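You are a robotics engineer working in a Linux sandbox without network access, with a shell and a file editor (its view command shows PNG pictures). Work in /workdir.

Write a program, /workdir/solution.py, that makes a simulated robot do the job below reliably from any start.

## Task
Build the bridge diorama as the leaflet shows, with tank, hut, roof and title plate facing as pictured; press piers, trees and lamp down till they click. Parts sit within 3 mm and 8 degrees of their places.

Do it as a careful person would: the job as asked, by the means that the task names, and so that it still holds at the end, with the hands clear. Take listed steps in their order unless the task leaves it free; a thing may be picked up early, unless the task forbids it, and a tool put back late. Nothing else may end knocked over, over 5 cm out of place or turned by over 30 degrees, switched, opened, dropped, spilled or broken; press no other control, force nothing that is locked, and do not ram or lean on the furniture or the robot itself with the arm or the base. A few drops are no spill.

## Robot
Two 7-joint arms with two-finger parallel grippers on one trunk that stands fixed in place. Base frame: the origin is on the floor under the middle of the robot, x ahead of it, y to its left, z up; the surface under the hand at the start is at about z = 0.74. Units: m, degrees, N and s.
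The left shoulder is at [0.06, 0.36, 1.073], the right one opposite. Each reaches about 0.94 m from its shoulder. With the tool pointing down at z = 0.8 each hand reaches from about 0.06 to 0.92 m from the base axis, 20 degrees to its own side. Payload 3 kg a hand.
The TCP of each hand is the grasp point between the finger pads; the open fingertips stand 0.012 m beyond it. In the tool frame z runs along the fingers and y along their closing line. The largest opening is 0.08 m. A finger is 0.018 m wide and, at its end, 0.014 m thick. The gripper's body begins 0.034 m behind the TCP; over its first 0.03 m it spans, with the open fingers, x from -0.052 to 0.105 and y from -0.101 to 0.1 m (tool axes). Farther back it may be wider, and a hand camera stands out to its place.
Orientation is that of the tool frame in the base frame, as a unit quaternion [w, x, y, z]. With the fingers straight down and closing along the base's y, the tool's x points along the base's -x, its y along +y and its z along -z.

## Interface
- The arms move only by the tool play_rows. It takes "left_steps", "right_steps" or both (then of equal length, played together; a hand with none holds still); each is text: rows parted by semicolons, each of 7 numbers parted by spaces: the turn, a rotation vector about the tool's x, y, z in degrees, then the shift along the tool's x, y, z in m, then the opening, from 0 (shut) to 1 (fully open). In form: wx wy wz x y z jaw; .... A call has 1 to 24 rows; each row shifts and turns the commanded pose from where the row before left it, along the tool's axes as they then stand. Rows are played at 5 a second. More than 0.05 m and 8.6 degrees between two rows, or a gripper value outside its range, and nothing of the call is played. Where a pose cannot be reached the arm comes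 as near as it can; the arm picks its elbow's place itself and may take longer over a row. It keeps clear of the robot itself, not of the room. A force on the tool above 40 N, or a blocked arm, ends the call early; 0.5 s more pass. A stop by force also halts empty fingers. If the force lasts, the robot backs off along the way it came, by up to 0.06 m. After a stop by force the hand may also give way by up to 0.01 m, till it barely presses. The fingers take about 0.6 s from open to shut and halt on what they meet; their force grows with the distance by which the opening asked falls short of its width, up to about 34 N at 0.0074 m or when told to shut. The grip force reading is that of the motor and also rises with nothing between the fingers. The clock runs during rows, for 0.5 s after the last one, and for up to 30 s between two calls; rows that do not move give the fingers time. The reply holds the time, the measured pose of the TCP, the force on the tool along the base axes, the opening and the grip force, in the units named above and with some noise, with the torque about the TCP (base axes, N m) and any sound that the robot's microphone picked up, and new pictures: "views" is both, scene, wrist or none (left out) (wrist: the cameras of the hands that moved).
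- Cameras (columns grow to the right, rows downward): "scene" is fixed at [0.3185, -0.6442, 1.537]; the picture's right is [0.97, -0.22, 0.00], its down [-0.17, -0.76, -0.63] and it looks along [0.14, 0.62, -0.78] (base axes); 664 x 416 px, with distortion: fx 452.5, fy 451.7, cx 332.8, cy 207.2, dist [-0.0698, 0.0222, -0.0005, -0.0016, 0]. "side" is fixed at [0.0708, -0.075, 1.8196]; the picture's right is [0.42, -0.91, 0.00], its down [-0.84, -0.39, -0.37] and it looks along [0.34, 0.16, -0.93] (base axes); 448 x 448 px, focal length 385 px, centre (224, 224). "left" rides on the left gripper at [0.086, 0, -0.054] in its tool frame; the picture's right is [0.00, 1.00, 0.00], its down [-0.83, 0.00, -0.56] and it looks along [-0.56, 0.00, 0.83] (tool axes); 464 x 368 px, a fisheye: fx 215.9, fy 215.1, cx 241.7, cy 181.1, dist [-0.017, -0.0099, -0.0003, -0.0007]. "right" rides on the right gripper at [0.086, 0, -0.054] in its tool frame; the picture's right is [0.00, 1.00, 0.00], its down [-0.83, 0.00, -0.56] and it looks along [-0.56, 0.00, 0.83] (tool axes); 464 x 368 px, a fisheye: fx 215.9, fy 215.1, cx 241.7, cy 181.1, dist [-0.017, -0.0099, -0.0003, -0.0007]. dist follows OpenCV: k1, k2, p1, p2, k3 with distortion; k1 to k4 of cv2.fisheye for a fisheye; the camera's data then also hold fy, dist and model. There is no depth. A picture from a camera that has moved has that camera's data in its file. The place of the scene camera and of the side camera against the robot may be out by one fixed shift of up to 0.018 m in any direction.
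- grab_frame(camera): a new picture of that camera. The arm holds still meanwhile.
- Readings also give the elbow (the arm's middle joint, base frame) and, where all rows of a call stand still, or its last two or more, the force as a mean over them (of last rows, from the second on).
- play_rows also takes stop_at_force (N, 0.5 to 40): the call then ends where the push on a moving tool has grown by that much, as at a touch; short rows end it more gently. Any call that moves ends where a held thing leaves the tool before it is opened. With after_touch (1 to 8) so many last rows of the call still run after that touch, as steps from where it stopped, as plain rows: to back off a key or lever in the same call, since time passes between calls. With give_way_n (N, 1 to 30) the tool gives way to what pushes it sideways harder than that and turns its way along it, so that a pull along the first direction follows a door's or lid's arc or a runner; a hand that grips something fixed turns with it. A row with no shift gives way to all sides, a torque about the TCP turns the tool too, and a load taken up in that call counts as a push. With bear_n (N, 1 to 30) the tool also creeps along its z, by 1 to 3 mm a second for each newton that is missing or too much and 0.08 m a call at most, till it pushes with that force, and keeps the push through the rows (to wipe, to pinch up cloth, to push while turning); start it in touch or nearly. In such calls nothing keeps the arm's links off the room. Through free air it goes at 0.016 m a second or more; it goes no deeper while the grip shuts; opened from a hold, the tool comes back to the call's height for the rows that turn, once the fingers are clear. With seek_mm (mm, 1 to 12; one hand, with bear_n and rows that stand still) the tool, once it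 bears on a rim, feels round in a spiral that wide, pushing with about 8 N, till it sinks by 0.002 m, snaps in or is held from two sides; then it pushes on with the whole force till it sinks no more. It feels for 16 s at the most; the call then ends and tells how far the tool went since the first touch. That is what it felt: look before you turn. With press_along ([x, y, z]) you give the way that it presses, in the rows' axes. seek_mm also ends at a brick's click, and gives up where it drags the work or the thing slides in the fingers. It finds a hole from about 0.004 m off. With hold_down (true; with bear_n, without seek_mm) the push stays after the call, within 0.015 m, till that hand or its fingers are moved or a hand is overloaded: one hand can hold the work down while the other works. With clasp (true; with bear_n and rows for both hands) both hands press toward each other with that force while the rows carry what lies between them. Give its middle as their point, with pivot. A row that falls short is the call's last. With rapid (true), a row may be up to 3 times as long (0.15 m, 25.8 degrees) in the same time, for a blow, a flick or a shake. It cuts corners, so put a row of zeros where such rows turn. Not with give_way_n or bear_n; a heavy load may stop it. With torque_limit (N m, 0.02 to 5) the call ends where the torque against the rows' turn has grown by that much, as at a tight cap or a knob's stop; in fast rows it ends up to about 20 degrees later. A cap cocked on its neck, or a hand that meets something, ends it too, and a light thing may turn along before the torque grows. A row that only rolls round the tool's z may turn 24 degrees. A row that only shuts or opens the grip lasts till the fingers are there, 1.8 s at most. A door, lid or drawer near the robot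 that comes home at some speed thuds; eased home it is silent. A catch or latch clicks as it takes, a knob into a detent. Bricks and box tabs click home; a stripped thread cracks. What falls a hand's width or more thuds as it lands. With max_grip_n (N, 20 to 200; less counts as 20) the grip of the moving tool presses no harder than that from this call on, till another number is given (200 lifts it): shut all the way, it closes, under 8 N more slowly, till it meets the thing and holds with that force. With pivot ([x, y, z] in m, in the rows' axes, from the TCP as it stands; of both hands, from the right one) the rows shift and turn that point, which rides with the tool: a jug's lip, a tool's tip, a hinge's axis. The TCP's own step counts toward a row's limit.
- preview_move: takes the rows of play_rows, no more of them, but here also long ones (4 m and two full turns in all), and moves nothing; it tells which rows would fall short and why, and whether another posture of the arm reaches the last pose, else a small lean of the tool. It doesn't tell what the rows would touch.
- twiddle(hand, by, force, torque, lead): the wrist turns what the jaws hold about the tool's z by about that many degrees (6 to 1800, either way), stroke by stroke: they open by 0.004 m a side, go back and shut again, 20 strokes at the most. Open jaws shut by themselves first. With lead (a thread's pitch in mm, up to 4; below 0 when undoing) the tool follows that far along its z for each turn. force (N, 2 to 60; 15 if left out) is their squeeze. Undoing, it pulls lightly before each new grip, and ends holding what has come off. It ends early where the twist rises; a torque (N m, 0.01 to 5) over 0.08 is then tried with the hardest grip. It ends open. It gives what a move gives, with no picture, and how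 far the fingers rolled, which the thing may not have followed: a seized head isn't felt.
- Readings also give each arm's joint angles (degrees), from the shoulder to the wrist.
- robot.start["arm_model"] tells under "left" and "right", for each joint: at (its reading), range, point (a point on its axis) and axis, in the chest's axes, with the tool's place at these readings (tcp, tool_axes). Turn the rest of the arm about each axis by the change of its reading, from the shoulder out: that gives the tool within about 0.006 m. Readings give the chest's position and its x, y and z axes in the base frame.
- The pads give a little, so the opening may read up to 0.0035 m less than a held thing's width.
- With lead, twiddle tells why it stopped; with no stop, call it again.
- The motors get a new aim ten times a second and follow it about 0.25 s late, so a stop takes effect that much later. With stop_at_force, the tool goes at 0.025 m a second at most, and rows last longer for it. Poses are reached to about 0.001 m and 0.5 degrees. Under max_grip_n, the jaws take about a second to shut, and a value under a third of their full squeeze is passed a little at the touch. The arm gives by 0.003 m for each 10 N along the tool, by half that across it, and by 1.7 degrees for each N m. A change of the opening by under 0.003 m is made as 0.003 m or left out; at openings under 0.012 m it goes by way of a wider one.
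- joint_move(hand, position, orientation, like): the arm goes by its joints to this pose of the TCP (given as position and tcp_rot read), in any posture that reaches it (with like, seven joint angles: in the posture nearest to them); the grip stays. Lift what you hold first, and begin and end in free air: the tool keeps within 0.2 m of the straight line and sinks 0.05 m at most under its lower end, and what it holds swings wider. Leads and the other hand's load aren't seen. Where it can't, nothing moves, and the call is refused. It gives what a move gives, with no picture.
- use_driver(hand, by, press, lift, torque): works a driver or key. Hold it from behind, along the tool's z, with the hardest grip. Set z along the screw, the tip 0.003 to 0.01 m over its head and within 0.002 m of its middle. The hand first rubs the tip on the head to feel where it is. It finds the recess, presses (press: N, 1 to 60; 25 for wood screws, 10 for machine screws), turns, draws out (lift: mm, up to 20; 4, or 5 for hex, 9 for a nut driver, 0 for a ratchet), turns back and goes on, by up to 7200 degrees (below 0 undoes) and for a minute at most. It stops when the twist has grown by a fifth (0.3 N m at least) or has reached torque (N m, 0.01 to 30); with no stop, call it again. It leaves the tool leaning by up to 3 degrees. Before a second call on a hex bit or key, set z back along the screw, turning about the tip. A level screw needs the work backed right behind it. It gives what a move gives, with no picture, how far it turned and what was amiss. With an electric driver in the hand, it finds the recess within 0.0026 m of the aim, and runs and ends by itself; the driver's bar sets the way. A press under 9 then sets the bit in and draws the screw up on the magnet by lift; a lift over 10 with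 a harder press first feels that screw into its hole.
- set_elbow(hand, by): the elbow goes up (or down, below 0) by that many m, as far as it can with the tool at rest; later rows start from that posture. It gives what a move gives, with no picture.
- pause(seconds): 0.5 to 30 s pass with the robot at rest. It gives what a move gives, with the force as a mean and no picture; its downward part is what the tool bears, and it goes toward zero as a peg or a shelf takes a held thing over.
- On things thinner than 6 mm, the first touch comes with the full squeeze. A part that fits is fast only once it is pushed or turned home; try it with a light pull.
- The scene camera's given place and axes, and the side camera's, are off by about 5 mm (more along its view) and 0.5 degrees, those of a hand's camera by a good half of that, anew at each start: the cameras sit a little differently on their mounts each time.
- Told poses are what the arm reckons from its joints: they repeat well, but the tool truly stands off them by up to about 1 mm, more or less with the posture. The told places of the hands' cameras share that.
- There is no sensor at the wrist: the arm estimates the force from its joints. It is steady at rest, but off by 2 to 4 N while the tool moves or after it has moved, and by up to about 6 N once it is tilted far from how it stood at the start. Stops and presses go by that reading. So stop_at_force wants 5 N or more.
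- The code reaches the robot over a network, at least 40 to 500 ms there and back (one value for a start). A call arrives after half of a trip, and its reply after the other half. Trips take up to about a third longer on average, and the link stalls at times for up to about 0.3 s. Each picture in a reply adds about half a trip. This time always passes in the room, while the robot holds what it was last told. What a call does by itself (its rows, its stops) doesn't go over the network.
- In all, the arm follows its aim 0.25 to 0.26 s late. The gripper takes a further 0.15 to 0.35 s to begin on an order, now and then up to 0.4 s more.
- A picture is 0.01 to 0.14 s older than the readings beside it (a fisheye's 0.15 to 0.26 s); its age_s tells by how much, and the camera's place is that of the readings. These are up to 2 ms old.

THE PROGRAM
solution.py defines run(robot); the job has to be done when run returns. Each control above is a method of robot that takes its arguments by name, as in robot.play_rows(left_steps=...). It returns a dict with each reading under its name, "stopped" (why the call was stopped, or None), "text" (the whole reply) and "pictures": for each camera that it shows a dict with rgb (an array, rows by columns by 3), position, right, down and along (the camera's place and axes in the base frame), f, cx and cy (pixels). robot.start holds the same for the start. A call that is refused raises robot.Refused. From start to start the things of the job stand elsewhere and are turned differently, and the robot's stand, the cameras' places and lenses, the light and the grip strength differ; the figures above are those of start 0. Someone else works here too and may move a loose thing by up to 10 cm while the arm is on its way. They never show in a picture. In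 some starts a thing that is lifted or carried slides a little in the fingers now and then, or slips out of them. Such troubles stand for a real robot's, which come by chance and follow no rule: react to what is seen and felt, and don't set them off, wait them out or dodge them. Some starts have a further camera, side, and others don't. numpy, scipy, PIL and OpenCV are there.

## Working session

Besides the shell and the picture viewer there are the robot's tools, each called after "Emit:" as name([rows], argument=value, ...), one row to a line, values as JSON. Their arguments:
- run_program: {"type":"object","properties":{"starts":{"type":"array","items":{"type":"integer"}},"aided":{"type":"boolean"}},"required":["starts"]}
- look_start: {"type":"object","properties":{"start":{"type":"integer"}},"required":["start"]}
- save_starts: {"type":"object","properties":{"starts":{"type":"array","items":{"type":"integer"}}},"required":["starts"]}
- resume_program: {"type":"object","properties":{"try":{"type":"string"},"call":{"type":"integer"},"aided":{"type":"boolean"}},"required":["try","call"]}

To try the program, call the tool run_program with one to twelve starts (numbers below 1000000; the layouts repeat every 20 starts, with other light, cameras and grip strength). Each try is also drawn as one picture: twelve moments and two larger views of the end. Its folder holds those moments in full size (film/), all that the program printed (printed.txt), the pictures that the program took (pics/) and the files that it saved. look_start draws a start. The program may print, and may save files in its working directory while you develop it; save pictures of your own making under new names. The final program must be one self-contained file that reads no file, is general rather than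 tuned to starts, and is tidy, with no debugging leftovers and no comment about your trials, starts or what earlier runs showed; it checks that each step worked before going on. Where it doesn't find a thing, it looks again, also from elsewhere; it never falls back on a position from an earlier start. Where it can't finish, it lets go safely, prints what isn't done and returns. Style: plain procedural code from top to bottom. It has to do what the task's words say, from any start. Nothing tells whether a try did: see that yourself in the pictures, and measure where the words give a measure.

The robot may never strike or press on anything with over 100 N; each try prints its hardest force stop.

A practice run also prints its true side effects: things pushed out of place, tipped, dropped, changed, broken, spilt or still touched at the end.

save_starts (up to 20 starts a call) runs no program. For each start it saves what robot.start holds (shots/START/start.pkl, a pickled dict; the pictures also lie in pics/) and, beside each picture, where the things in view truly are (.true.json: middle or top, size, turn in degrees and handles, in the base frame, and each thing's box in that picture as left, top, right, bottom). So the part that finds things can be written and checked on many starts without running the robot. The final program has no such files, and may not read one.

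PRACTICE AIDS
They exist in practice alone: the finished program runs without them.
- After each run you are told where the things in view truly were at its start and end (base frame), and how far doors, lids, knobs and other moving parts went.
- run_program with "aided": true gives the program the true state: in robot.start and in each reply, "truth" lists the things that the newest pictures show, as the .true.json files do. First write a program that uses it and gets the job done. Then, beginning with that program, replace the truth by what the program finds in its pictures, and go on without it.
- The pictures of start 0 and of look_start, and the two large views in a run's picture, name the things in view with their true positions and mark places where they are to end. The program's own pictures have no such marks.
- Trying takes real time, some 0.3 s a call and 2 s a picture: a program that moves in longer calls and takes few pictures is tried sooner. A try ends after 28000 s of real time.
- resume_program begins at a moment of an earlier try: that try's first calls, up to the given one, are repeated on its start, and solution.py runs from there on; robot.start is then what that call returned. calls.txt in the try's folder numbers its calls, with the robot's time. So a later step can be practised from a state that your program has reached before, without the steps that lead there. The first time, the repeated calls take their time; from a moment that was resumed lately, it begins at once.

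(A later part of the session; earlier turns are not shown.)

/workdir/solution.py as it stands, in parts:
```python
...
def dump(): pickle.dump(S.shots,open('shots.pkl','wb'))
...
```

View /workdir/tmp/a.png

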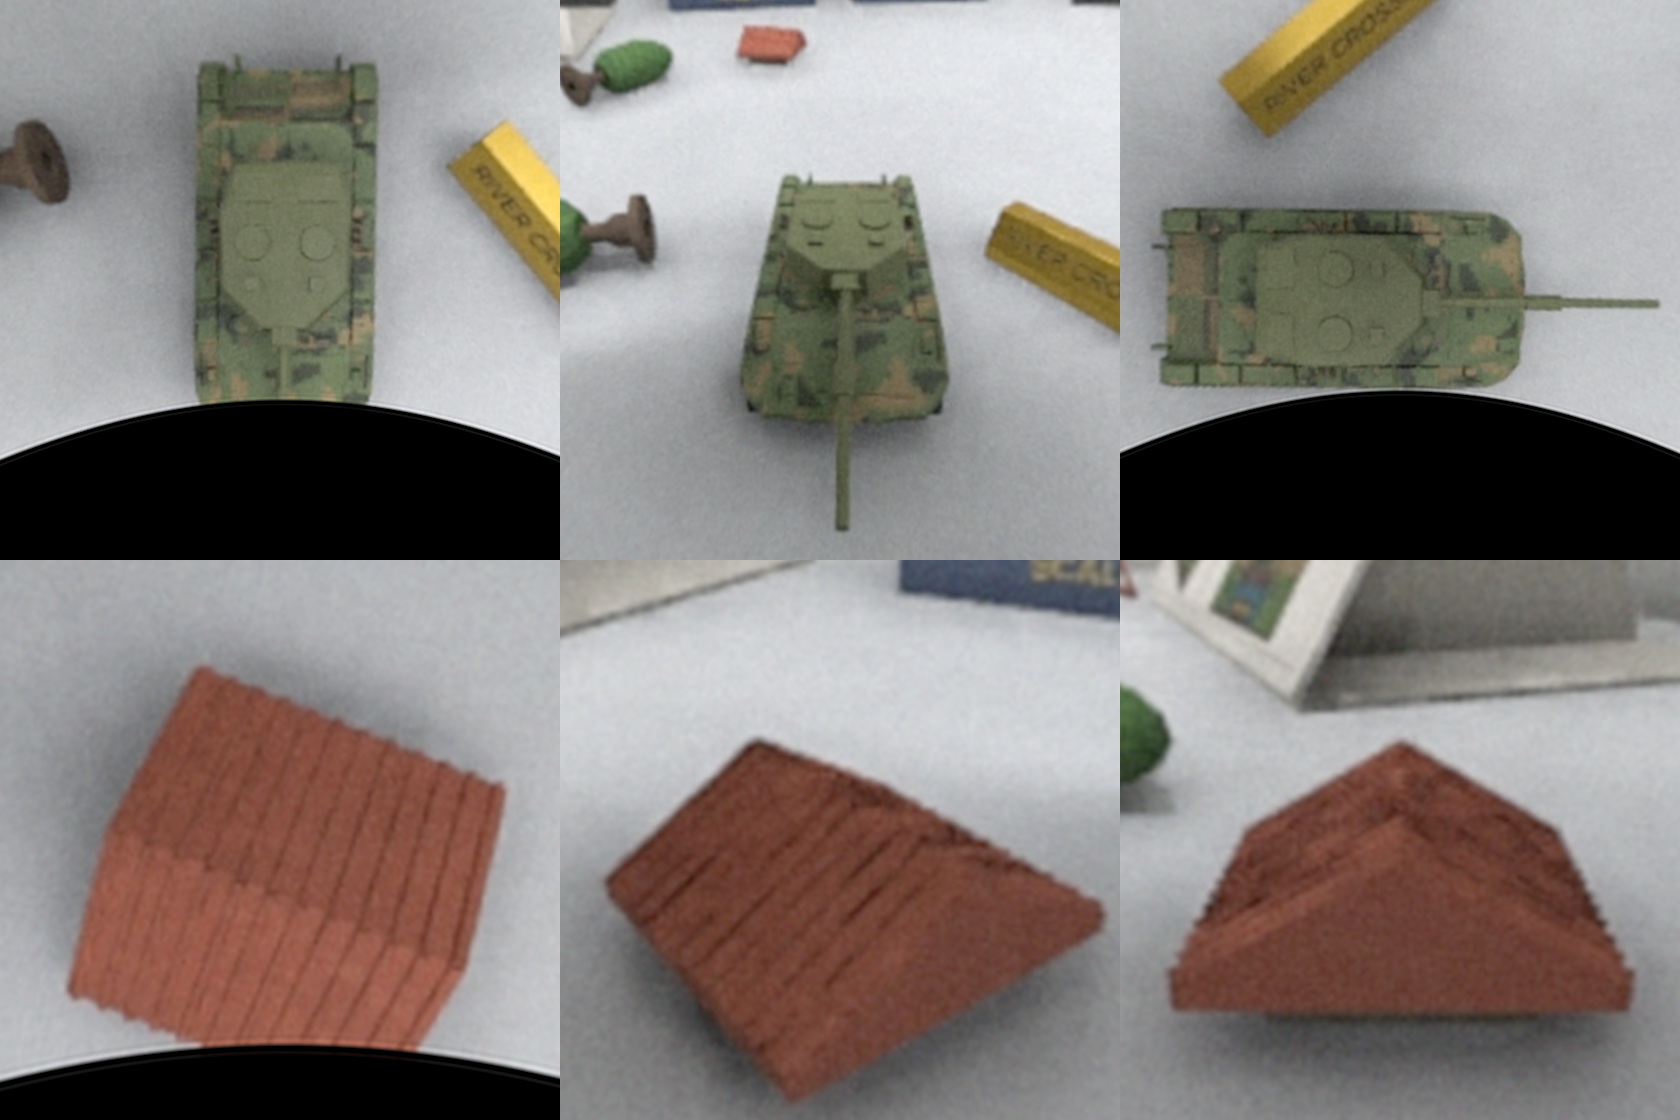

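```bash
mkdir -p /workdir/src && cd /workdir && cat > src/10_geometry.py <<'E'

# ---------------------------------------------------------------- geometry

def unit(v):
    v = np.asarray(v, float)
    return v / np.linalg.norm(v, axis=-1, keepdims=True)


def frame(position=(0, 0, 0), axes=np.eye(3)):
    T = np.eye(4)
    T[:3, :3], T[:3, 3] = axes, position
    return T


def shift(x=0, y=0, z=0):
    """A translation, given in mm."""
    return frame(np.array([x, y, z]) * MM)


def turn(axis, degrees):
    vector = np.eye(3)["xyz".index(axis)] * math.radians(degrees)
    return frame(axes=cv2.Rodrigues(vector)[0])


def twist(v):
    """The small motion with shift v[:3] and rotation vector v[3:]."""
    return frame(v[:3], cv2.Rodrigues(np.array(v[3:6], float))[0])


def inv(T):
    return frame(-T[:3, :3].T @ T[:3, 3], T[:3, :3].T)


def apply(T, points):
    return np.asarray(points) @ T[:3, :3].T + T[:3, 3]


def rotvec(T):
    return Rotation.from_matrix(T[..., :3, :3]).as_rotvec()


def apart(A, B):
    """Distance in mm and angle in degrees between two poses."""
    D = inv(A) @ B
    return np.linalg.norm(D[:3, 3]) / MM, math.degrees(np.linalg.norm(rotvec(D)))


def on_table(x, y, yaw=0):
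    return frame((x, y, TABLE)) @ turn("z", yaw)


def box(x0, x1, y0, y1, z0, z1):
    return [(x, y, z) for x in (x0, x1) for y in (y0, y1) for z in (z0, z1)]


def prism(axis, start, end, outline):
    """A convex outline drawn out along one axis."""
    return [np.insert(corner, "xyz".index(axis), at) for at in (start, end)
            for corner in np.array(outline, float)]


def lathe(outline, x=0, y=0, sides=16):
    """A convex outline of (radius, height) turned about an upright axis."""
    return [(x + r * math.cos(a), y + r * math.sin(a), z) for r, z in outline
            for a in np.arange(sides) * 2 * math.pi / sides]


def make_shape(solids, spacing=4):
    """Planes, edges and surface points of a union of convex (material, corners in mm)."""
    planes, first, edges, corners, skin = [], [], [], [], []
    for _, points in solids:
        points = np.array(points, float) * MM
        hull = ConvexHull(points)
        alike = np.abs(hull.equations[:, None] - hull.equations).max(2) < 1e-5
        kept, face = np.unique(alike.argmax(1), return_inverse=True)
        face, known = face + len(planes), sum(map(len, corners))
        for i, triangle in enumerate(hull.simplices):
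            edges += [(*(np.delete(triangle, j) + known), face[i], face[other])
                      for j, other in enumerate(hull.neighbors[i]) if face[i] < face[other]]
            a, b, c = points[triangle]
            n = int(np.ptp(points[triangle], axis=0).max() / (spacing * MM)) + 2
            s, t = np.tril_indices(n + 1)
            skin.append(a + np.outer(s - t, b - a) / n + np.outer(t, c - a) / n)
        first.append(len(planes))
        planes += list(hull.equations[kept])
        corners.append(points)
    skin = np.concatenate(skin)
    skin = skin[np.unique(np.round(skin / (0.7 * spacing * MM)), axis=0, return_index=True)[1]]
    planes, vertices = np.array(planes), np.concatenate(corners)
    owner = np.repeat(np.arange(len(first)), np.diff(first + [len(planes)]))
    return Record(normals=planes[:, :3], offsets=planes[:, 3], first=np.array(first), owner=owner,
                  edges=np.array(edges), vertices=vertices, solids=corners, skin=skin,
                  materials=[material for material, _ in solids],
                  middle=(vertices.min(0) + vertices.max(0)) / 2,
                  radius=np.linalg.norm(np.ptp(vertices, axis=0)) / 2)


def outside(shape, points):
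    """How far each point lies outside each solid of a shape, at least."""
    return np.maximum.reduceat(points @ shape.normals.T + shape.offsets, shape.first, axis=1)


def cast(shape, origin, directions):
    """Range and face of the first hit of each ray on a shape; FAR and -1 for a miss."""
    slope = directions @ shape.normals.T
    slope[np.abs(slope) < 1e-9] = 1e-9
    crossing = -(shape.normals @ origin + shape.offsets) / slope
    entries = np.where(slope < 0, crossing, -FAR)
    enter = np.maximum.reduceat(entries, shape.first, axis=1)
    leave = np.minimum.reduceat(np.where(slope > 0, crossing, FAR), shape.first, axis=1)
    enter = np.where((enter < leave) & (enter > 0), enter, FAR)
    face = np.where(shape.owner == enter.argmin(1)[:, None], entries, -FAR).argmax(1)
    return enter.min(1), np.where(enter.min(1) < FAR, face, -1)
E
cat > src/00_head.py <<'E'
"""Builds the bridge diorama with two arms and their hand cameras."""
import math
from functools import lru_cache
from itertools import product
from types import SimpleNamespace as Record

import cv2
import numpy as np
from scipy import ndimage
from scipy.spatial import ConvexHull, cKDTree
from scipy.spatial.transform import Rotation

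MM = 0.001
FAR = 9.0
TABLE = 0.74
HANDS = ("left", "right")
SIDE = {"left": 1, "right": -1}
DOWN = np.diag([-1.0, 1.0, -1.0, 1.0])

world = Record()
arms = {}


class Trouble(Exception):
    """A step did not go as planned."""
E
cat > src/40_arm.py <<'E'

# ---------------------------------------------------------------- arm kinematics and clearance

POSTURE_WEIGHTS = np.array([0.3, 0.1, 1.0, 0.0, 0.5, 0.0, 0.0])
HAND_BALLS = np.array([(0, 0, -260, 60), (0, 0, -200, 60), (0, 0, -140, 60), (0, 0, -78, 56),
                       (0, 68, -72, 48), (0, -68, -72, 48), (0, -70, -140, 35),
                       (93, 0, -66, 24)]) * MM


def forward(hand, q):
    """Tool poses, joint places and joint axes for a batch of postures."""
    arm = arms[hand]
    R, t = np.tile(np.eye(3), (len(q), 1, 1)), np.zeros((len(q), 3))
    joints, axes = np.zeros((2, len(q), 7, 3))
    for i in range(7):
        joints[:, i], axes[:, i] = R @ arm.points[i] + t, R @ arm.axes[i]
        K = np.cross(np.eye(3), arm.axes[i])
        angle = (q[:, i] - arm.zero[i])[:, None, None]
        R = R @ (np.eye(3) + np.sin(angle) * K + (1 - np.cos(angle)) * (K @ K))
        t = joints[:, i] - R @ arm.points[i]
    T = np.tile(np.eye(4), (len(q), 1, 1))
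    T[:, :3, :3], T[:, :3, 3] = R, t
    return T @ arm.tool, joints, axes


def strain(hand, q):
    """How awkward postures are, and the slope of that."""
    low, high = arms[hand].limits
    near = np.maximum(0, q - high + 0.4) - np.maximum(0, low + 0.4 - q)
    return (POSTURE_WEIGHTS * q * q + 12 * near * near).sum(-1), 2 * POSTURE_WEIGHTS * q + 24 * near


def inverse(hand, targets, q, rounds=25, ease=0.0):
    """Postures near q that reach the targets, and their strain (infinite where none does)."""
    low, high = arms[hand].limits
    for k in range(rounds):
        T, joints, axes = forward(hand, q)
        error = np.c_[targets[:, :3, 3] - T[:, :3, 3], 0.3 * rotvec(targets @ T.transpose(0, 2, 1))]
        Jt = np.concatenate([np.cross(axes, T[:, None, :3, 3] - joints), 0.3 * axes], 2)
        J = Jt.transpose(0, 2, 1)
        relief = np.clip(-ease * strain(hand, q)[1], -0.1, 0.1)[..., None] * (k < rounds - 6)
        step = relief + Jt @ np.linalg.solve(J @ Jt + 2e-4 * np.eye(6), error[..., None] - J @ relief)
        q = q + step[..., 0] * 0.4 / np.maximum(0.4, np.abs(step).max(1))
        if ease and k < rounds / 3:
            middle = (low[6] + high[6]) / 2
            q[:, 6] = middle + (q[:, 6] - middle + math.pi) % (2 * math.pi) - math.pi
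            q[:, :6] = np.clip(q[:, :6], low[:6] + 0.06, high[:6] - 0.06)
        else:
            q = np.clip(q, low + 0.06, high - 0.06)
    return q, np.where(np.linalg.norm(error, axis=1) < MM, strain(hand, q)[0], np.inf)


def postures(hand, targets):
    """The easiest posture for each target pose, and its strain."""
    targets = np.repeat(np.array(targets), 3, axis=0)
    offset = targets[:, :3, 3] - arms[hand].points[0]
    seeds = np.tile([[0, 0.3, 0, 2.2, roll, 0.7, 0] for roll in (-1, 0, 1)], (len(targets) // 3, 1))
    seeds[:, 0] = -SIDE[hand] * np.arctan2(offset[:, 1], offset[:, 0])
    q, cost = inverse(hand, targets, seeds, rounds=50, ease=0.08)
    best = cost.reshape(-1, 3).argmin(1) + np.arange(0, len(cost), 3)
    return q[best], cost[best]


def arm_balls(hand, q):
    """Centres and radii of balls round the arm: four up to the elbow, five more, then the hand's."""
    T, joints, axes = forward(hand, q)
    shoulder, bend, elbow, wrist = joints[:, [0, 2, 3, 4]].transpose(1, 0, 2)
    links = [shoulder - (0, 0, 0.27), shoulder - (0, 0, 0.14), shoulder, (shoulder + bend) / 2, elbow,
             (2 * elbow + wrist) / 3, (elbow + 2 * wrist) / 3, wrist + 0.05 * axes[:, 5],
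             wrist - 0.05 * axes[:, 5]]
    riding = HAND_BALLS[:, :3] @ T[:, :3, :3].transpose(0, 2, 1) + T[:, None, :3, 3]
    return (np.concatenate([np.stack(links, 1), riding], 1),
            np.r_[0.11, 0.1, 0.11, 0.09, 0.11, 0.1, 0.1, 0.075, 0.075, HAND_BALLS[:, 3]], T)


def other(hand):
    return HANDS[hand == "left"]


def obstacles(without=None):
    """Points on all that stands on the table."""
    return np.concatenate([world.clutter] + [apply(thing.pose, SHAPES[thing.kind].skin) for thing in
                                             world.things if thing is not without and not thing.hand])


def arm_clearance(hand, q, tree, in_transit=False):
    """Least room between the arm and the rest, per posture; in transit also for hand and load."""
    centres, radii, T = arm_balls(hand, q)
    own = np.linalg.norm(centres[:, 9:, None] - centres[:, None, :4], axis=3) - radii[9:, None] - radii[:4]
    if in_transit:
        reach = arms[hand].jaw * 0.04 + 0.011
        extra = [(0, reach, -0.006, 0.024), (0, -reach, -0.006, 0.024)]
        load = arms[hand].load
        if load:
            skin = SHAPES[load.kind].skin
            extra += [(*p, 0.006) for p in apply(inv(load.grasp), skin[::len(skin) // 40])]
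        extra = np.array(extra)
        centres = np.concatenate([centres, extra[:, :3] @ T[:, :3, :3].transpose(0, 2, 1) + T[:, None, :3, 3]], 1)
        radii = np.r_[radii, extra[:, 3]]
    span = slice(4, None if in_transit else 12)
    room = np.minimum(tree.query(centres[:, span], distance_upper_bound=0.2)[0], centres[:, span, 2] - TABLE)
    room = np.minimum(room, WORKSPACE - np.abs(centres[:, span, 1])) - radii[span]
    theirs, their_radii, _ = arm_balls(other(hand), arms[other(hand)].q[None])
    between = np.linalg.norm(centres[:, 4:, None] - theirs, axis=3) - radii[4:, None] - their_radii
    return np.minimum.reduce([room.min(1), between.min((1, 2)) - 0.01, own.min((1, 2)) + 0.02])


# ---------------------------------------------------------------- moving

def tool_pose(hand):
    w, x, y, z = world.reading[hand + "_tcp_rot"]
    return frame(world.reading[hand + "_position"], Rotation.from_quat([x, y, z, w]).as_matrix())


def take_reading(reply):
    world.reading = reply
    for hand in HANDS:
        arms[hand].q = np.radians(reply[hand + "_joint angles"])


def play(hand, rows, **options):
    """Plays rows and follows the commanded pose; returns why the arm stopped early, if it did."""
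    arm = arms[hand]
    for i in range(0, len(rows), 24):
        text = ";".join(" ".join(f"{v:.6f}" for v in (*np.degrees(row[3:]), *row[:3], arm.jaw))
                        for row in rows[i:i + 24])
        take_reading(world.robot.play_rows(**{hand + "_steps": text}, **options))
        world.heard += str(world.reading.get("heard", ""))
        for row in rows[i:i + 24]:
            arm.aim = arm.aim @ twist(row)
        if world.reading["stopped"] or "bear_n" in options:
            arm.aim = tool_pose(hand)
            return world.reading["stopped"]
    return None


def glide(hand, *targets, step=0.03, rest=1, **options):
    """Moves the tool along straight lines through the targets."""
    rows, at = [], arms[hand].aim
    for target in targets:
        way, spin = target[:3, 3] - at[:3, 3], rotvec(inv(at) @ target)
        count = int(max(np.linalg.norm(way) / step, np.linalg.norm(spin) / 0.13)) + 1
        for _ in range(count):
            rows.append(np.r_[at[:3, :3].T @ way, spin] / count)
            at = at @ twist(rows[-1])
    return play(hand, rows + [np.zeros(6)] * rest, **options)


def set_jaws(hand, millimetres):
    arms[hand].jaw = min(1.0, millimetres / 80)
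    play(hand, [np.zeros(6)])


def swing(hand, q, target):
    """One move by the joints; a move that the robot refuses is tried in two halves."""
    arm = arms[hand]
    x, y, z, w = Rotation.from_matrix(target[:3, :3]).as_quat().tolist()
    try:
        take_reading(world.robot.joint_move(hand=hand, position=target[:3, 3].tolist(),
                                            orientation=[w, x, y, z], like=np.degrees(q).tolist()))
    except world.robot.Refused as refusal:
        if np.abs(q - arm.q).max() < 0.4:
            raise Trouble(f"the {hand} arm refuses a move: {refusal}")
        half = (q + arm.q) / 2
        swing(hand, half, forward(hand, half[None])[0][0])
        return swing(hand, q, target)
    world.heard += str(world.reading.get("heard", ""))
    arm.aim = target
    if world.reading["stopped"] or apart(tool_pose(hand), target)[0] > 5:
        arm.aim = tool_pose(hand)
        raise Trouble(f"the {hand} arm was stopped on its way")


def route(hand, goal):
    """Postures that lead the arm to the goal posture with room to spare, or None."""
    start, tree = arms[hand].q, cKDTree(obstacles())
    ends = np.minimum(0.03, 0.7 * arm_clearance(hand, np.array([start, goal]), tree, True) - 0.002)
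    low, high = arms[hand].limits

    def free(a, b, room_a, room_b):
        count = int(np.abs(b - a).max() / 0.06) + 3
        wanted = np.minimum(0.03, np.minimum(room_a + np.linspace(0, 0.004 * count, count),
                                             room_b + np.linspace(0.004 * count, 0, count)) - 0.003)
        return (arm_clearance(hand, np.linspace(a, b, count), tree, True) > wanted).all()

    def raised(q, height):
        lifted, cost = inverse(hand, shift(0, 0, height) @ forward(hand, q[None])[0], q[None])
        leaned = q - np.array([0, 1, 0, 0.3, 0, -0.7, 0]) * height / 450
        return lifted[0] if np.isfinite(cost[0]) else np.clip(leaned, low + 0.06, high - 0.06)

    if free(start, goal, *ends):
        return [goal]
    for height in (50, 100, 170, 250, 350):
        middle = raised((start + goal) / 2, height)
        if free(start, middle, ends[0], FAR) and free(middle, goal, FAR, ends[1]):
            return [middle, goal]
        a, b = raised(start, height), raised(goal, height)
        if free(start, a, ends[0], FAR) and free(b, goal, FAR, ends[1]) and free(a, b, FAR, FAR):
            return [a, b, goal]
    return None


def travel(hand, q, target):
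    """Takes the tool to a pose in free air, in the posture q."""
    way = route(hand, q)
    if way is None:
        raise Trouble(f"the {hand} arm has no free way")
    for via in way[:-1]:
        swing(hand, via, forward(hand, via[None])[0][0])
    swing(hand, q, target)
    arms[hand].parked = False


def park(hand):
    """Folds an arm up on its own side, out of the other's way."""
    if not arms[hand].parked:
        q = np.r_[-0.6, -0.75, 0, 2.5, 0, 1.0, arms[hand].q[6].clip(-2.5, 1.0)]
        travel(hand, q, forward(hand, q[None])[0][0])
        arms[hand].parked = True


def set_up(robot):
    start = robot.start
    world.robot, world.heard, world.things, world.clutter = robot, "", [], np.zeros((1, 3))
    for hand in HANDS:
        model, chest = start["arm_model"][hand], np.array(start["chest position"])
        axes = Rotation.from_matrix(np.array(model["tool_axes"]).T).as_matrix()
        arms[hand] = Record(zero=np.radians(model["at"]), limits=np.radians(model["range"]).T,
                            points=model["point"] + chest, axes=unit(model["axis"]),
                            tool=frame(model["tcp"] + chest, axes), jaw=1.0, load=None, parked=False)
    take_reading(start)
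    for hand in HANDS:
        arm, picture = arms[hand], start["pictures"][hand]
        arm.aim = tool_pose(hand)
        arm.mount = arm.told_mount = inv(arm.aim) @ told_camera(picture)
E
cat > dev/collect.py <<'E'
import pickle
WORKSPACE=0.85
SHAPES={}
def told_camera(picture):
    axes = np.array([picture["right"], picture["down"], picture["along"]]).T
    return frame(picture["position"], Rotation.from_matrix(axes).as_matrix())
LOG=[]; TRUTH={}
def note(t):
    t=t['things'] if isinstance(t,dict) else t
    for x in t:
        same=[k for k,v in TRUTH.items() if v['name']==x['name']]
        twin=x['name'] in('bridge truss','bridge pier','model tree','blue retail carton')
        k=min(same,key=lambda k:np.linalg.norm(np.subtract(TRUTH[k]['centre'],x['centre']))) if same else None
        if k is None or (twin and len(same)<(2 if 'carton' not in x['name'] else 9) and np.linalg.norm(np.subtract(TRUTH[k]['centre'],x['centre']))>0.02): k=len(TRUTH)
        TRUTH[k]=x
    pts=[]
    for x in TRUTH.values():
        s=np.array(x['size'])*500; z0,z1=np.array(x['foot_top_z'])*1000-740
        if x['tilt']>45: s[:2]=s.max()
        sol=box(-s[0],s[0],-s[1],s[1],z0,z1)
        if x['name']=='diorama leaflet': sol=prism('x',-210,210,[(-97,0),(57,265),(97,265),(97,0)])
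        key=str(np.round(sol).tolist())
        if key not in SHAPES: SHAPES[key]=make_shape([(0,sol)],12)
        pts.append(apply(on_table(*x['centre'][:2],x['yaw']),SHAPES[key].skin))
    world.clutter=np.concatenate(pts)
def snap(hand,tag):
    r=world.robot.grab_frame(camera=hand); note(r['truth'])
    LOG.append(dict(tag=tag,hand=hand,pic=r['pictures'][hand],reading={k:v for k,v in world.reading.items() if k not in('pictures','truth','text','arm_model')},truth=r['truth']))
def look_pose(target,az,off,dist):
    R=turn('z',az+180)@turn('y',26-off)@DOWN
    eye=np.array(target)+dist*apply(turn('z',az)@turn('y',off),[0,0,1])
    return frame(eye-R[:3,:3]@[0.086,0,-0.054],R[:3,:3])
def look(hand,target,azs,offs,dist,tag):
    Ts=[look_pose(target,a,o,dist) for a in azs for o in offs]
    q,c=postures(hand,Ts); room=arm_clearance(hand,q,cKDTree(obstacles()),True)
    c=np.where(room>0.02,c+0.5*np.abs(q-arms[hand].q).max(1),np.inf); i=c.argmin()
    if not np.isfinite(c[i]): print('no look',tag); return None
    try: travel(hand,q[i],Ts[i])
    except Trouble as e: print(tag,e); return None
    play(hand,[np.zeros(6)]); snap(hand,tag); return list(product(azs,offs))[i][0]
def find(n): return [x for x in TRUTH.values() if x['name'].split()[-1]==n]
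def run(robot):
    set_up(robot); note(robot.start['truth'])
    for hand in HANDS: glide(hand,shift(0,0,max(0,1050-arms[hand].aim[2,3]*1000))@arms[hand].aim)
    for hand in HANDS:
        park(other(hand))
        for x,y,pitch in((.42,.42,-30),(.70,.42,-10),(.70,.1,-10),(.42,.1,-30)):
            T=frame((x,y*SIDE[hand],1.06))@turn('y',-pitch)@DOWN; q,c=postures(hand,[T]); travel(hand,q[0],T); play(hand,[np.zeros(6)]); snap(hand,'survey')
    for hand in HANDS[::-1]:
        park(other(hand)); B=find('base')[0]
        for az in(60,150,210,300): look(hand,B['centre'],[az-20,az,az+20],[15,26,35],0.25,'base')
        if hand=='right':
            L=find('leaflet')[0]; look(hand,L['centre'],[L['yaw']-90+d for d in(-10,0,10)],[35,45,55],0.24,'leaflet')
        for n in('pier','deck','truss') if hand=='left' else('model','hut','roof','plate','tree','lamp'):
            for i in range(len(find(n))):
                az=look(hand,find(n)[i]['centre'],range(0,360,30),[26,35],0.16,n)
                if n in('model','hut','roof','plate') and az is not None: look(hand,find(n)[i]['centre'],[az+d for d in(-100,-70,70,100)],[55 if n!='model' else 65],0.16,n)
    pickle.dump(dict(log=LOG,start={k:v for k,v in robot.start.items() if k!='pictures'},pics={h:{k:v for k,v in robot.start['pictures'][h].items() if k!='rgb'} for h in HANDS}),open('log.pkl','wb'))
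E
cat src/00_head.py src/10_geometry.py src/40_arm.py dev/collect.py > solution.py
export OMP_NUM_THREADS=1 OPENBLAS_NUM_THREADS=1
cat > dev/fake.py <<'E'
# kinematic stand-in for the robot, for dry runs
import pickle,json,numpy as np
class Fake:
    class Refused(Exception): pass
    def __init__(s,n,G):
        s.G=G; s.start=pickle.load(open(f'/workdir/shots/{n}/start.pkl','rb')); s.r=dict(s.start); s.t=0; s.n=0
        s.truth=sum([json.load(open(f'/workdir/shots/{n}/pics/000_{c}.true.json'))['things'] for c in s.start['pictures']],[]); s.start['truth']=s.truth
    def put(s,h,T,q):
        x,y,z,w=s.G['Rotation'].from_matrix(T[:3,:3]).as_quat(); s.r=dict(s.r); s.r.update({h+'_position':T[:3,3].tolist(),h+'_tcp_rot':[w,x,y,z],h+'_joint angles':np.degrees(q).tolist(),'stopped':None}); s.n+=1; return s.r
    def joint_move(s,hand,position,orientation,like):
        w,x,y,z=orientation; s.t+=0.9+np.abs(np.subtract(like,s.r[hand+'_joint angles'])).max()/44
        return s.put(hand,s.G['frame'](position,s.G['Rotation'].from_quat([x,y,z,w]).as_matrix()),np.radians(like))
    def play_rows(s,**k):
        h='left' if 'left_steps' in k else 'right'; T=s.G['tool_pose'](h); q=s.G['arms'][h].q[None]; s.t+=.5
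        for r in k[h+'_steps'].split(';'):
            r=np.array(r.split(),float); T=T@s.G['twist'](np.r_[r[3:6],np.radians(r[:3])]); q,c=s.G['inverse'](h,T[None],q,8); s.t+=.2
            if not np.isfinite(c[0]): print('row falls short',h,T[:3,3].round(3))
        return s.put(h,T,q[0])
    def grab_frame(s,camera): return dict(pictures={camera:s.start['pictures'][camera]},truth=s.truth)
E
cat > tmp/dry.py <<'E'
import sys,time,os; sys.path.insert(0,'dev')
from fake import Fake
for n in map(int,sys.argv[1:]):
    G={}; exec(open('/workdir/solution.py').read(),G); f=Fake(n,G); t=time.time(); os.chdir('/tmp')
    try: G['run'](f)
    except IndexError as e: print('idx')
    print(n,'sim',round(f.t),'calls',f.n,'cpu',round(time.time()-t,1))
    if n==0: print(G['forward']('left',G['np'].array([[-0.6, -0.75, 0, 2.5, 0, 1.0,0]]))[:2])
E
python3 tmp/dry.py 0 1 2 3 4 6
```

```text
0 sim 112 calls 74 cpu 1.5
(array([[[-7.62774510e-01, -5.64782816e-01,  3.14953041e-01,
          3.88336612e-01],
        [-5.22018193e-01,  8.25239584e-01,  2.15584406e-01,
          5.84693768e-01],
        [-3.81670084e-01,  3.10721635e-05, -9.24298624e-01,
          1.21531225e+00],
        [ 0.00000000e+00,  0.00000000e+00,  0.00000000e+00,
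          1.00000000e+00]]]), array([[[ 0.06      ,  0.36      ,  1.0729    ],
        [ 0.06      ,  0.36      ,  1.0729    ],
        [-0.11778676,  0.23836415,  1.30410443],
        [-0.06795189,  0.2725215 ,  1.36035184],
        [ 0.25599672,  0.49410697,  1.37311153],
        [ 0.25599672,  0.49410697,  1.37311153],
        [ 0.3569173 ,  0.56313887,  1.3077688 ]]]))
1 sim 107 calls 73 cpu 1.5
no look leaflet
2 sim 103 calls 70 cpu 1.4
no look tree
no look lamp
3 sim 119 calls 74 cpu 1.6
4 sim 108 calls 74 cpu 1.5
6 sim 112 calls 75 cpu 1.5
```

```bash
cd /workdir && sed -i 's/q = np.r_\[-0.6, -0.75, 0, 2.5, 0, 1.0,/q = np.r_[-0.5, -0.55, 0, 2.3, 0, 1.0,/' src/40_arm.py && cat src/00_head.py src/10_geometry.py src/40_arm.py dev/collect.py > solution.py
```

```text
(no output)
```

Emit:
run_program(starts=[1,5], aided=true)

```text
start 1: the program crashed; ended at 75 s after 54 calls; force stops 0; side effects: none; picture: runs/011_start1/film.png
truly, at the start (base frame, m): diorama base middle [0.578, 0.083, 0.765], turned 8.0 degrees; bridge truss middle [0.672, 0.353, 0.757], turned -71.0 degrees; bridge truss middle [0.793, 0.326, 0.757], turned -76.0 degrees; bridge deck middle [0.596, 0.31, 0.745], turned -93.0 degrees; guard hut middle [0.535, -0.438, 0.757], turned 139.0 degrees; hut roof middle [0.488, -0.189, 0.751], turned -168.0 degrees; title plate middle [0.518, -0.354, 0.749], turned 80.0 degrees; forest green model middle [0.856, -0.367, 0.757], turned -130.0 degrees; bridge pier middle [0.49, 0.4, 0.75], turned 165.0 degrees; model tree middle [0.571, -0.106, 0.753], turned -166.0 degrees; bridge pier middle [0.503, 0.253, 0.75], turned -84.0 degrees; model tree middle [0.738, -0.247, 0.753], turned 111.0 degrees; model street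 lamp middle [0.442, -0.362, 0.748], turned 139.0 degrees; diorama leaflet middle [0.918, -0.014, 0.873], turned -88.0 degrees
truly, at the end (base frame, m): diorama base middle [0.578, 0.083, 0.765], turned 8.0 degrees; bridge truss middle [0.672, 0.353, 0.757], turned -71.0 degrees; bridge truss middle [0.793, 0.326, 0.757], turned -76.0 degrees; bridge deck middle [0.596, 0.31, 0.745], turned -93.0 degrees; guard hut middle [0.535, -0.438, 0.757], turned 139.0 degrees; hut roof middle [0.488, -0.189, 0.751], turned -168.0 degrees; title plate middle [0.518, -0.354, 0.749], turned 80.0 degrees; forest green model middle [0.856, -0.367, 0.757], turned -130.0 degrees; bridge pier middle [0.49, 0.4, 0.75], turned 165.0 degrees; model tree middle [0.571, -0.106, 0.753], turned -166.0 degrees; bridge pier middle [0.503, 0.253, 0.75], turned -84.0 degrees; model tree middle [0.738, -0.247, 0.753], turned 111.0 degrees; model street lamp middle [0.442, -0.362, 0.748], turned 139.0 degrees; green gift box lid flap middle [0.586, -0.753, 0.741], turned to 0.0 degrees (shut 90.0, open 0.0); green gift box left lid wing middle [0.48, -0.841, 0.741], turned to 0.0 degrees (shut 90.0, open 0.0); green gift box lid middle [0.586, -0.845, 0.741], turned to 0.0 degrees (shut 90.0, open 0.0)
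truly, parts that move: green gift box lid flap turns from 90 (shut) to 0 (open) degrees: 0 at the start, 0 to 0 on the way, 0 at the end; green gift box left lid wing turns from 90 (shut) to 0 (open) degrees: 0 at the start, 0 to 0 on the way, 0 at the end; green gift box lid turns from 90 (shut) to 0 (open) degrees: 0 at the start, 0 to 0 on the way, 0 at the end
Traceback (most recent call last):
  File "solution.py", line 429, in run
    az=look(hand,find(n)[i]['centre'],range(0,360,30),[26,35],0.16,n)
  File "solution.py", line 413, in look
    play(hand,[np.zeros(6)]); snap(hand,tag); return list(product(azs,offs))[i][0]
                              ~~~~^^^^^^^^^^
  File "solution.py", line 400, in snap
    r=world.robot.grab_frame(camera=hand); note(r['truth'])
                                           ~~~~^^^^^^^^^^^^
  File "solution.py", line 391, in note
    s=np.array(x['size'])*500; z0,z1=np.array(x['foot_top_z'])*1000-740
               ~^^^^^^^^
KeyError: 'size'

start 5: the program crashed; ended at 26 s after 19 calls; force stops 0; side effects: none; picture: runs/011_start5/film.png
truly, at the start (base frame, m): diorama base middle [0.609, 0.101, 0.765], turned -90.0 degrees; bridge truss middle [0.68, 0.36, 0.757], turned -110.0 degrees; bridge truss middle [0.732, 0.421, 0.757], turned -89.0 degrees; bridge deck middle [0.551, 0.422, 0.745], turned -102.0 degrees; guard hut middle [0.914, -0.135, 0.757], turned 94.0 degrees; hut roof middle [0.664, -0.117, 0.751], turned 110.0 degrees; title plate middle [0.457, -0.072, 0.749], turned 120.0 degrees; forest green model middle [0.501, -0.226, 0.757], turned -167.0 degrees; bridge pier middle [0.541, 0.303, 0.75], turned -92.0 degrees; model tree middle [0.49, -0.362, 0.753], turned 48.0 degrees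; bridge pier middle [0.447, 0.443, 0.75], turned 129.0 degrees; model tree middle [0.675, -0.208, 0.753], turned -31.0 degrees; model street lamp middle [0.789, -0.189, 0.748], turned 127.0 degrees
truly, at the end (base frame, m): diorama base middle [0.609, 0.101, 0.765], turned -90.0 degrees; bridge truss middle [0.68, 0.36, 0.757], turned -110.0 degrees; bridge truss middle [0.732, 0.421, 0.757], turned -89.0 degrees; bridge deck middle [0.551, 0.422, 0.745], turned -102.0 degrees; guard hut middle [0.914, -0.135, 0.757], turned 94.0 degrees; hut roof middle [0.664, -0.117, 0.751], turned 110.0 degrees; title plate middle [0.457, -0.072, 0.749], turned 120.0 degrees; forest green model middle [0.501, -0.226, 0.757], turned -167.0 degrees; bridge pier middle [0.541, 0.303, 0.75], turned -92.0 degrees; model tree middle [0.49, -0.362, 0.753], turned 48.0 degrees; bridge pier middle [0.447, 0.443, 0.75], turned 129.0 degrees; model tree middle [0.675, -0.208, 0.753], turned -31.0 degrees; model street lamp middle [0.789, -0.189, 0.748], turned 127.0 degrees; green gift box lid flap middle [0.586, -0.653, 0.741], turned to 0.0 degrees (shut 90.0, open 0.0)
truly, parts that move: green gift box lid flap turns from 90 (shut) to 0 (open) degrees: 0 at the start, 0 to 0 on the way, 0 at the end
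Traceback (most recent call last):
  File "solution.py", line 421, in run
    T=frame((x,y*SIDE[hand],1.06))@turn('y',-pitch)@DOWN; q,c=postures(hand,[T]); travel(hand,q[0],T); play(hand,[np.zeros(6)]); snap(hand,'survey')
                                                                                                                                 ~~~~^^^^^^^^^^^^^^^
  File "solution.py", line 400, in snap
    r=world.robot.grab_frame(camera=hand); note(r['truth'])
                                           ~~~~^^^^^^^^^^^^
  File "solution.py", line 391, in note
    s=np.array(x['size'])*500; z0,z1=np.array(x['foot_top_z'])*1000-740
               ~^^^^^^^^
KeyError: 'size'
```

```bash
cd /workdir; ls runs; du -sh runs/01[12]*; df -h /workdir | tail -1
```

```text
002_start1
003_start0
004_start0
005_start0
006_start0
007_start0
008_start0
009_start0
010_start0
011_start1
011_start5
8.8M	runs/011_start1
6.6M	runs/011_start5
/dev/vda        252G  1.6G   80G   2% /
```

```bash
cd /workdir && sed -i "s/^    for x in t:$/    for x in [x for x in t if 'size' in x]:/" dev/collect.py && cat src/00_head.py src/10_geometry.py src/40_arm.py dev/collect.py > solution.py && rm -r runs/011_*
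```

```text
(no output)
```

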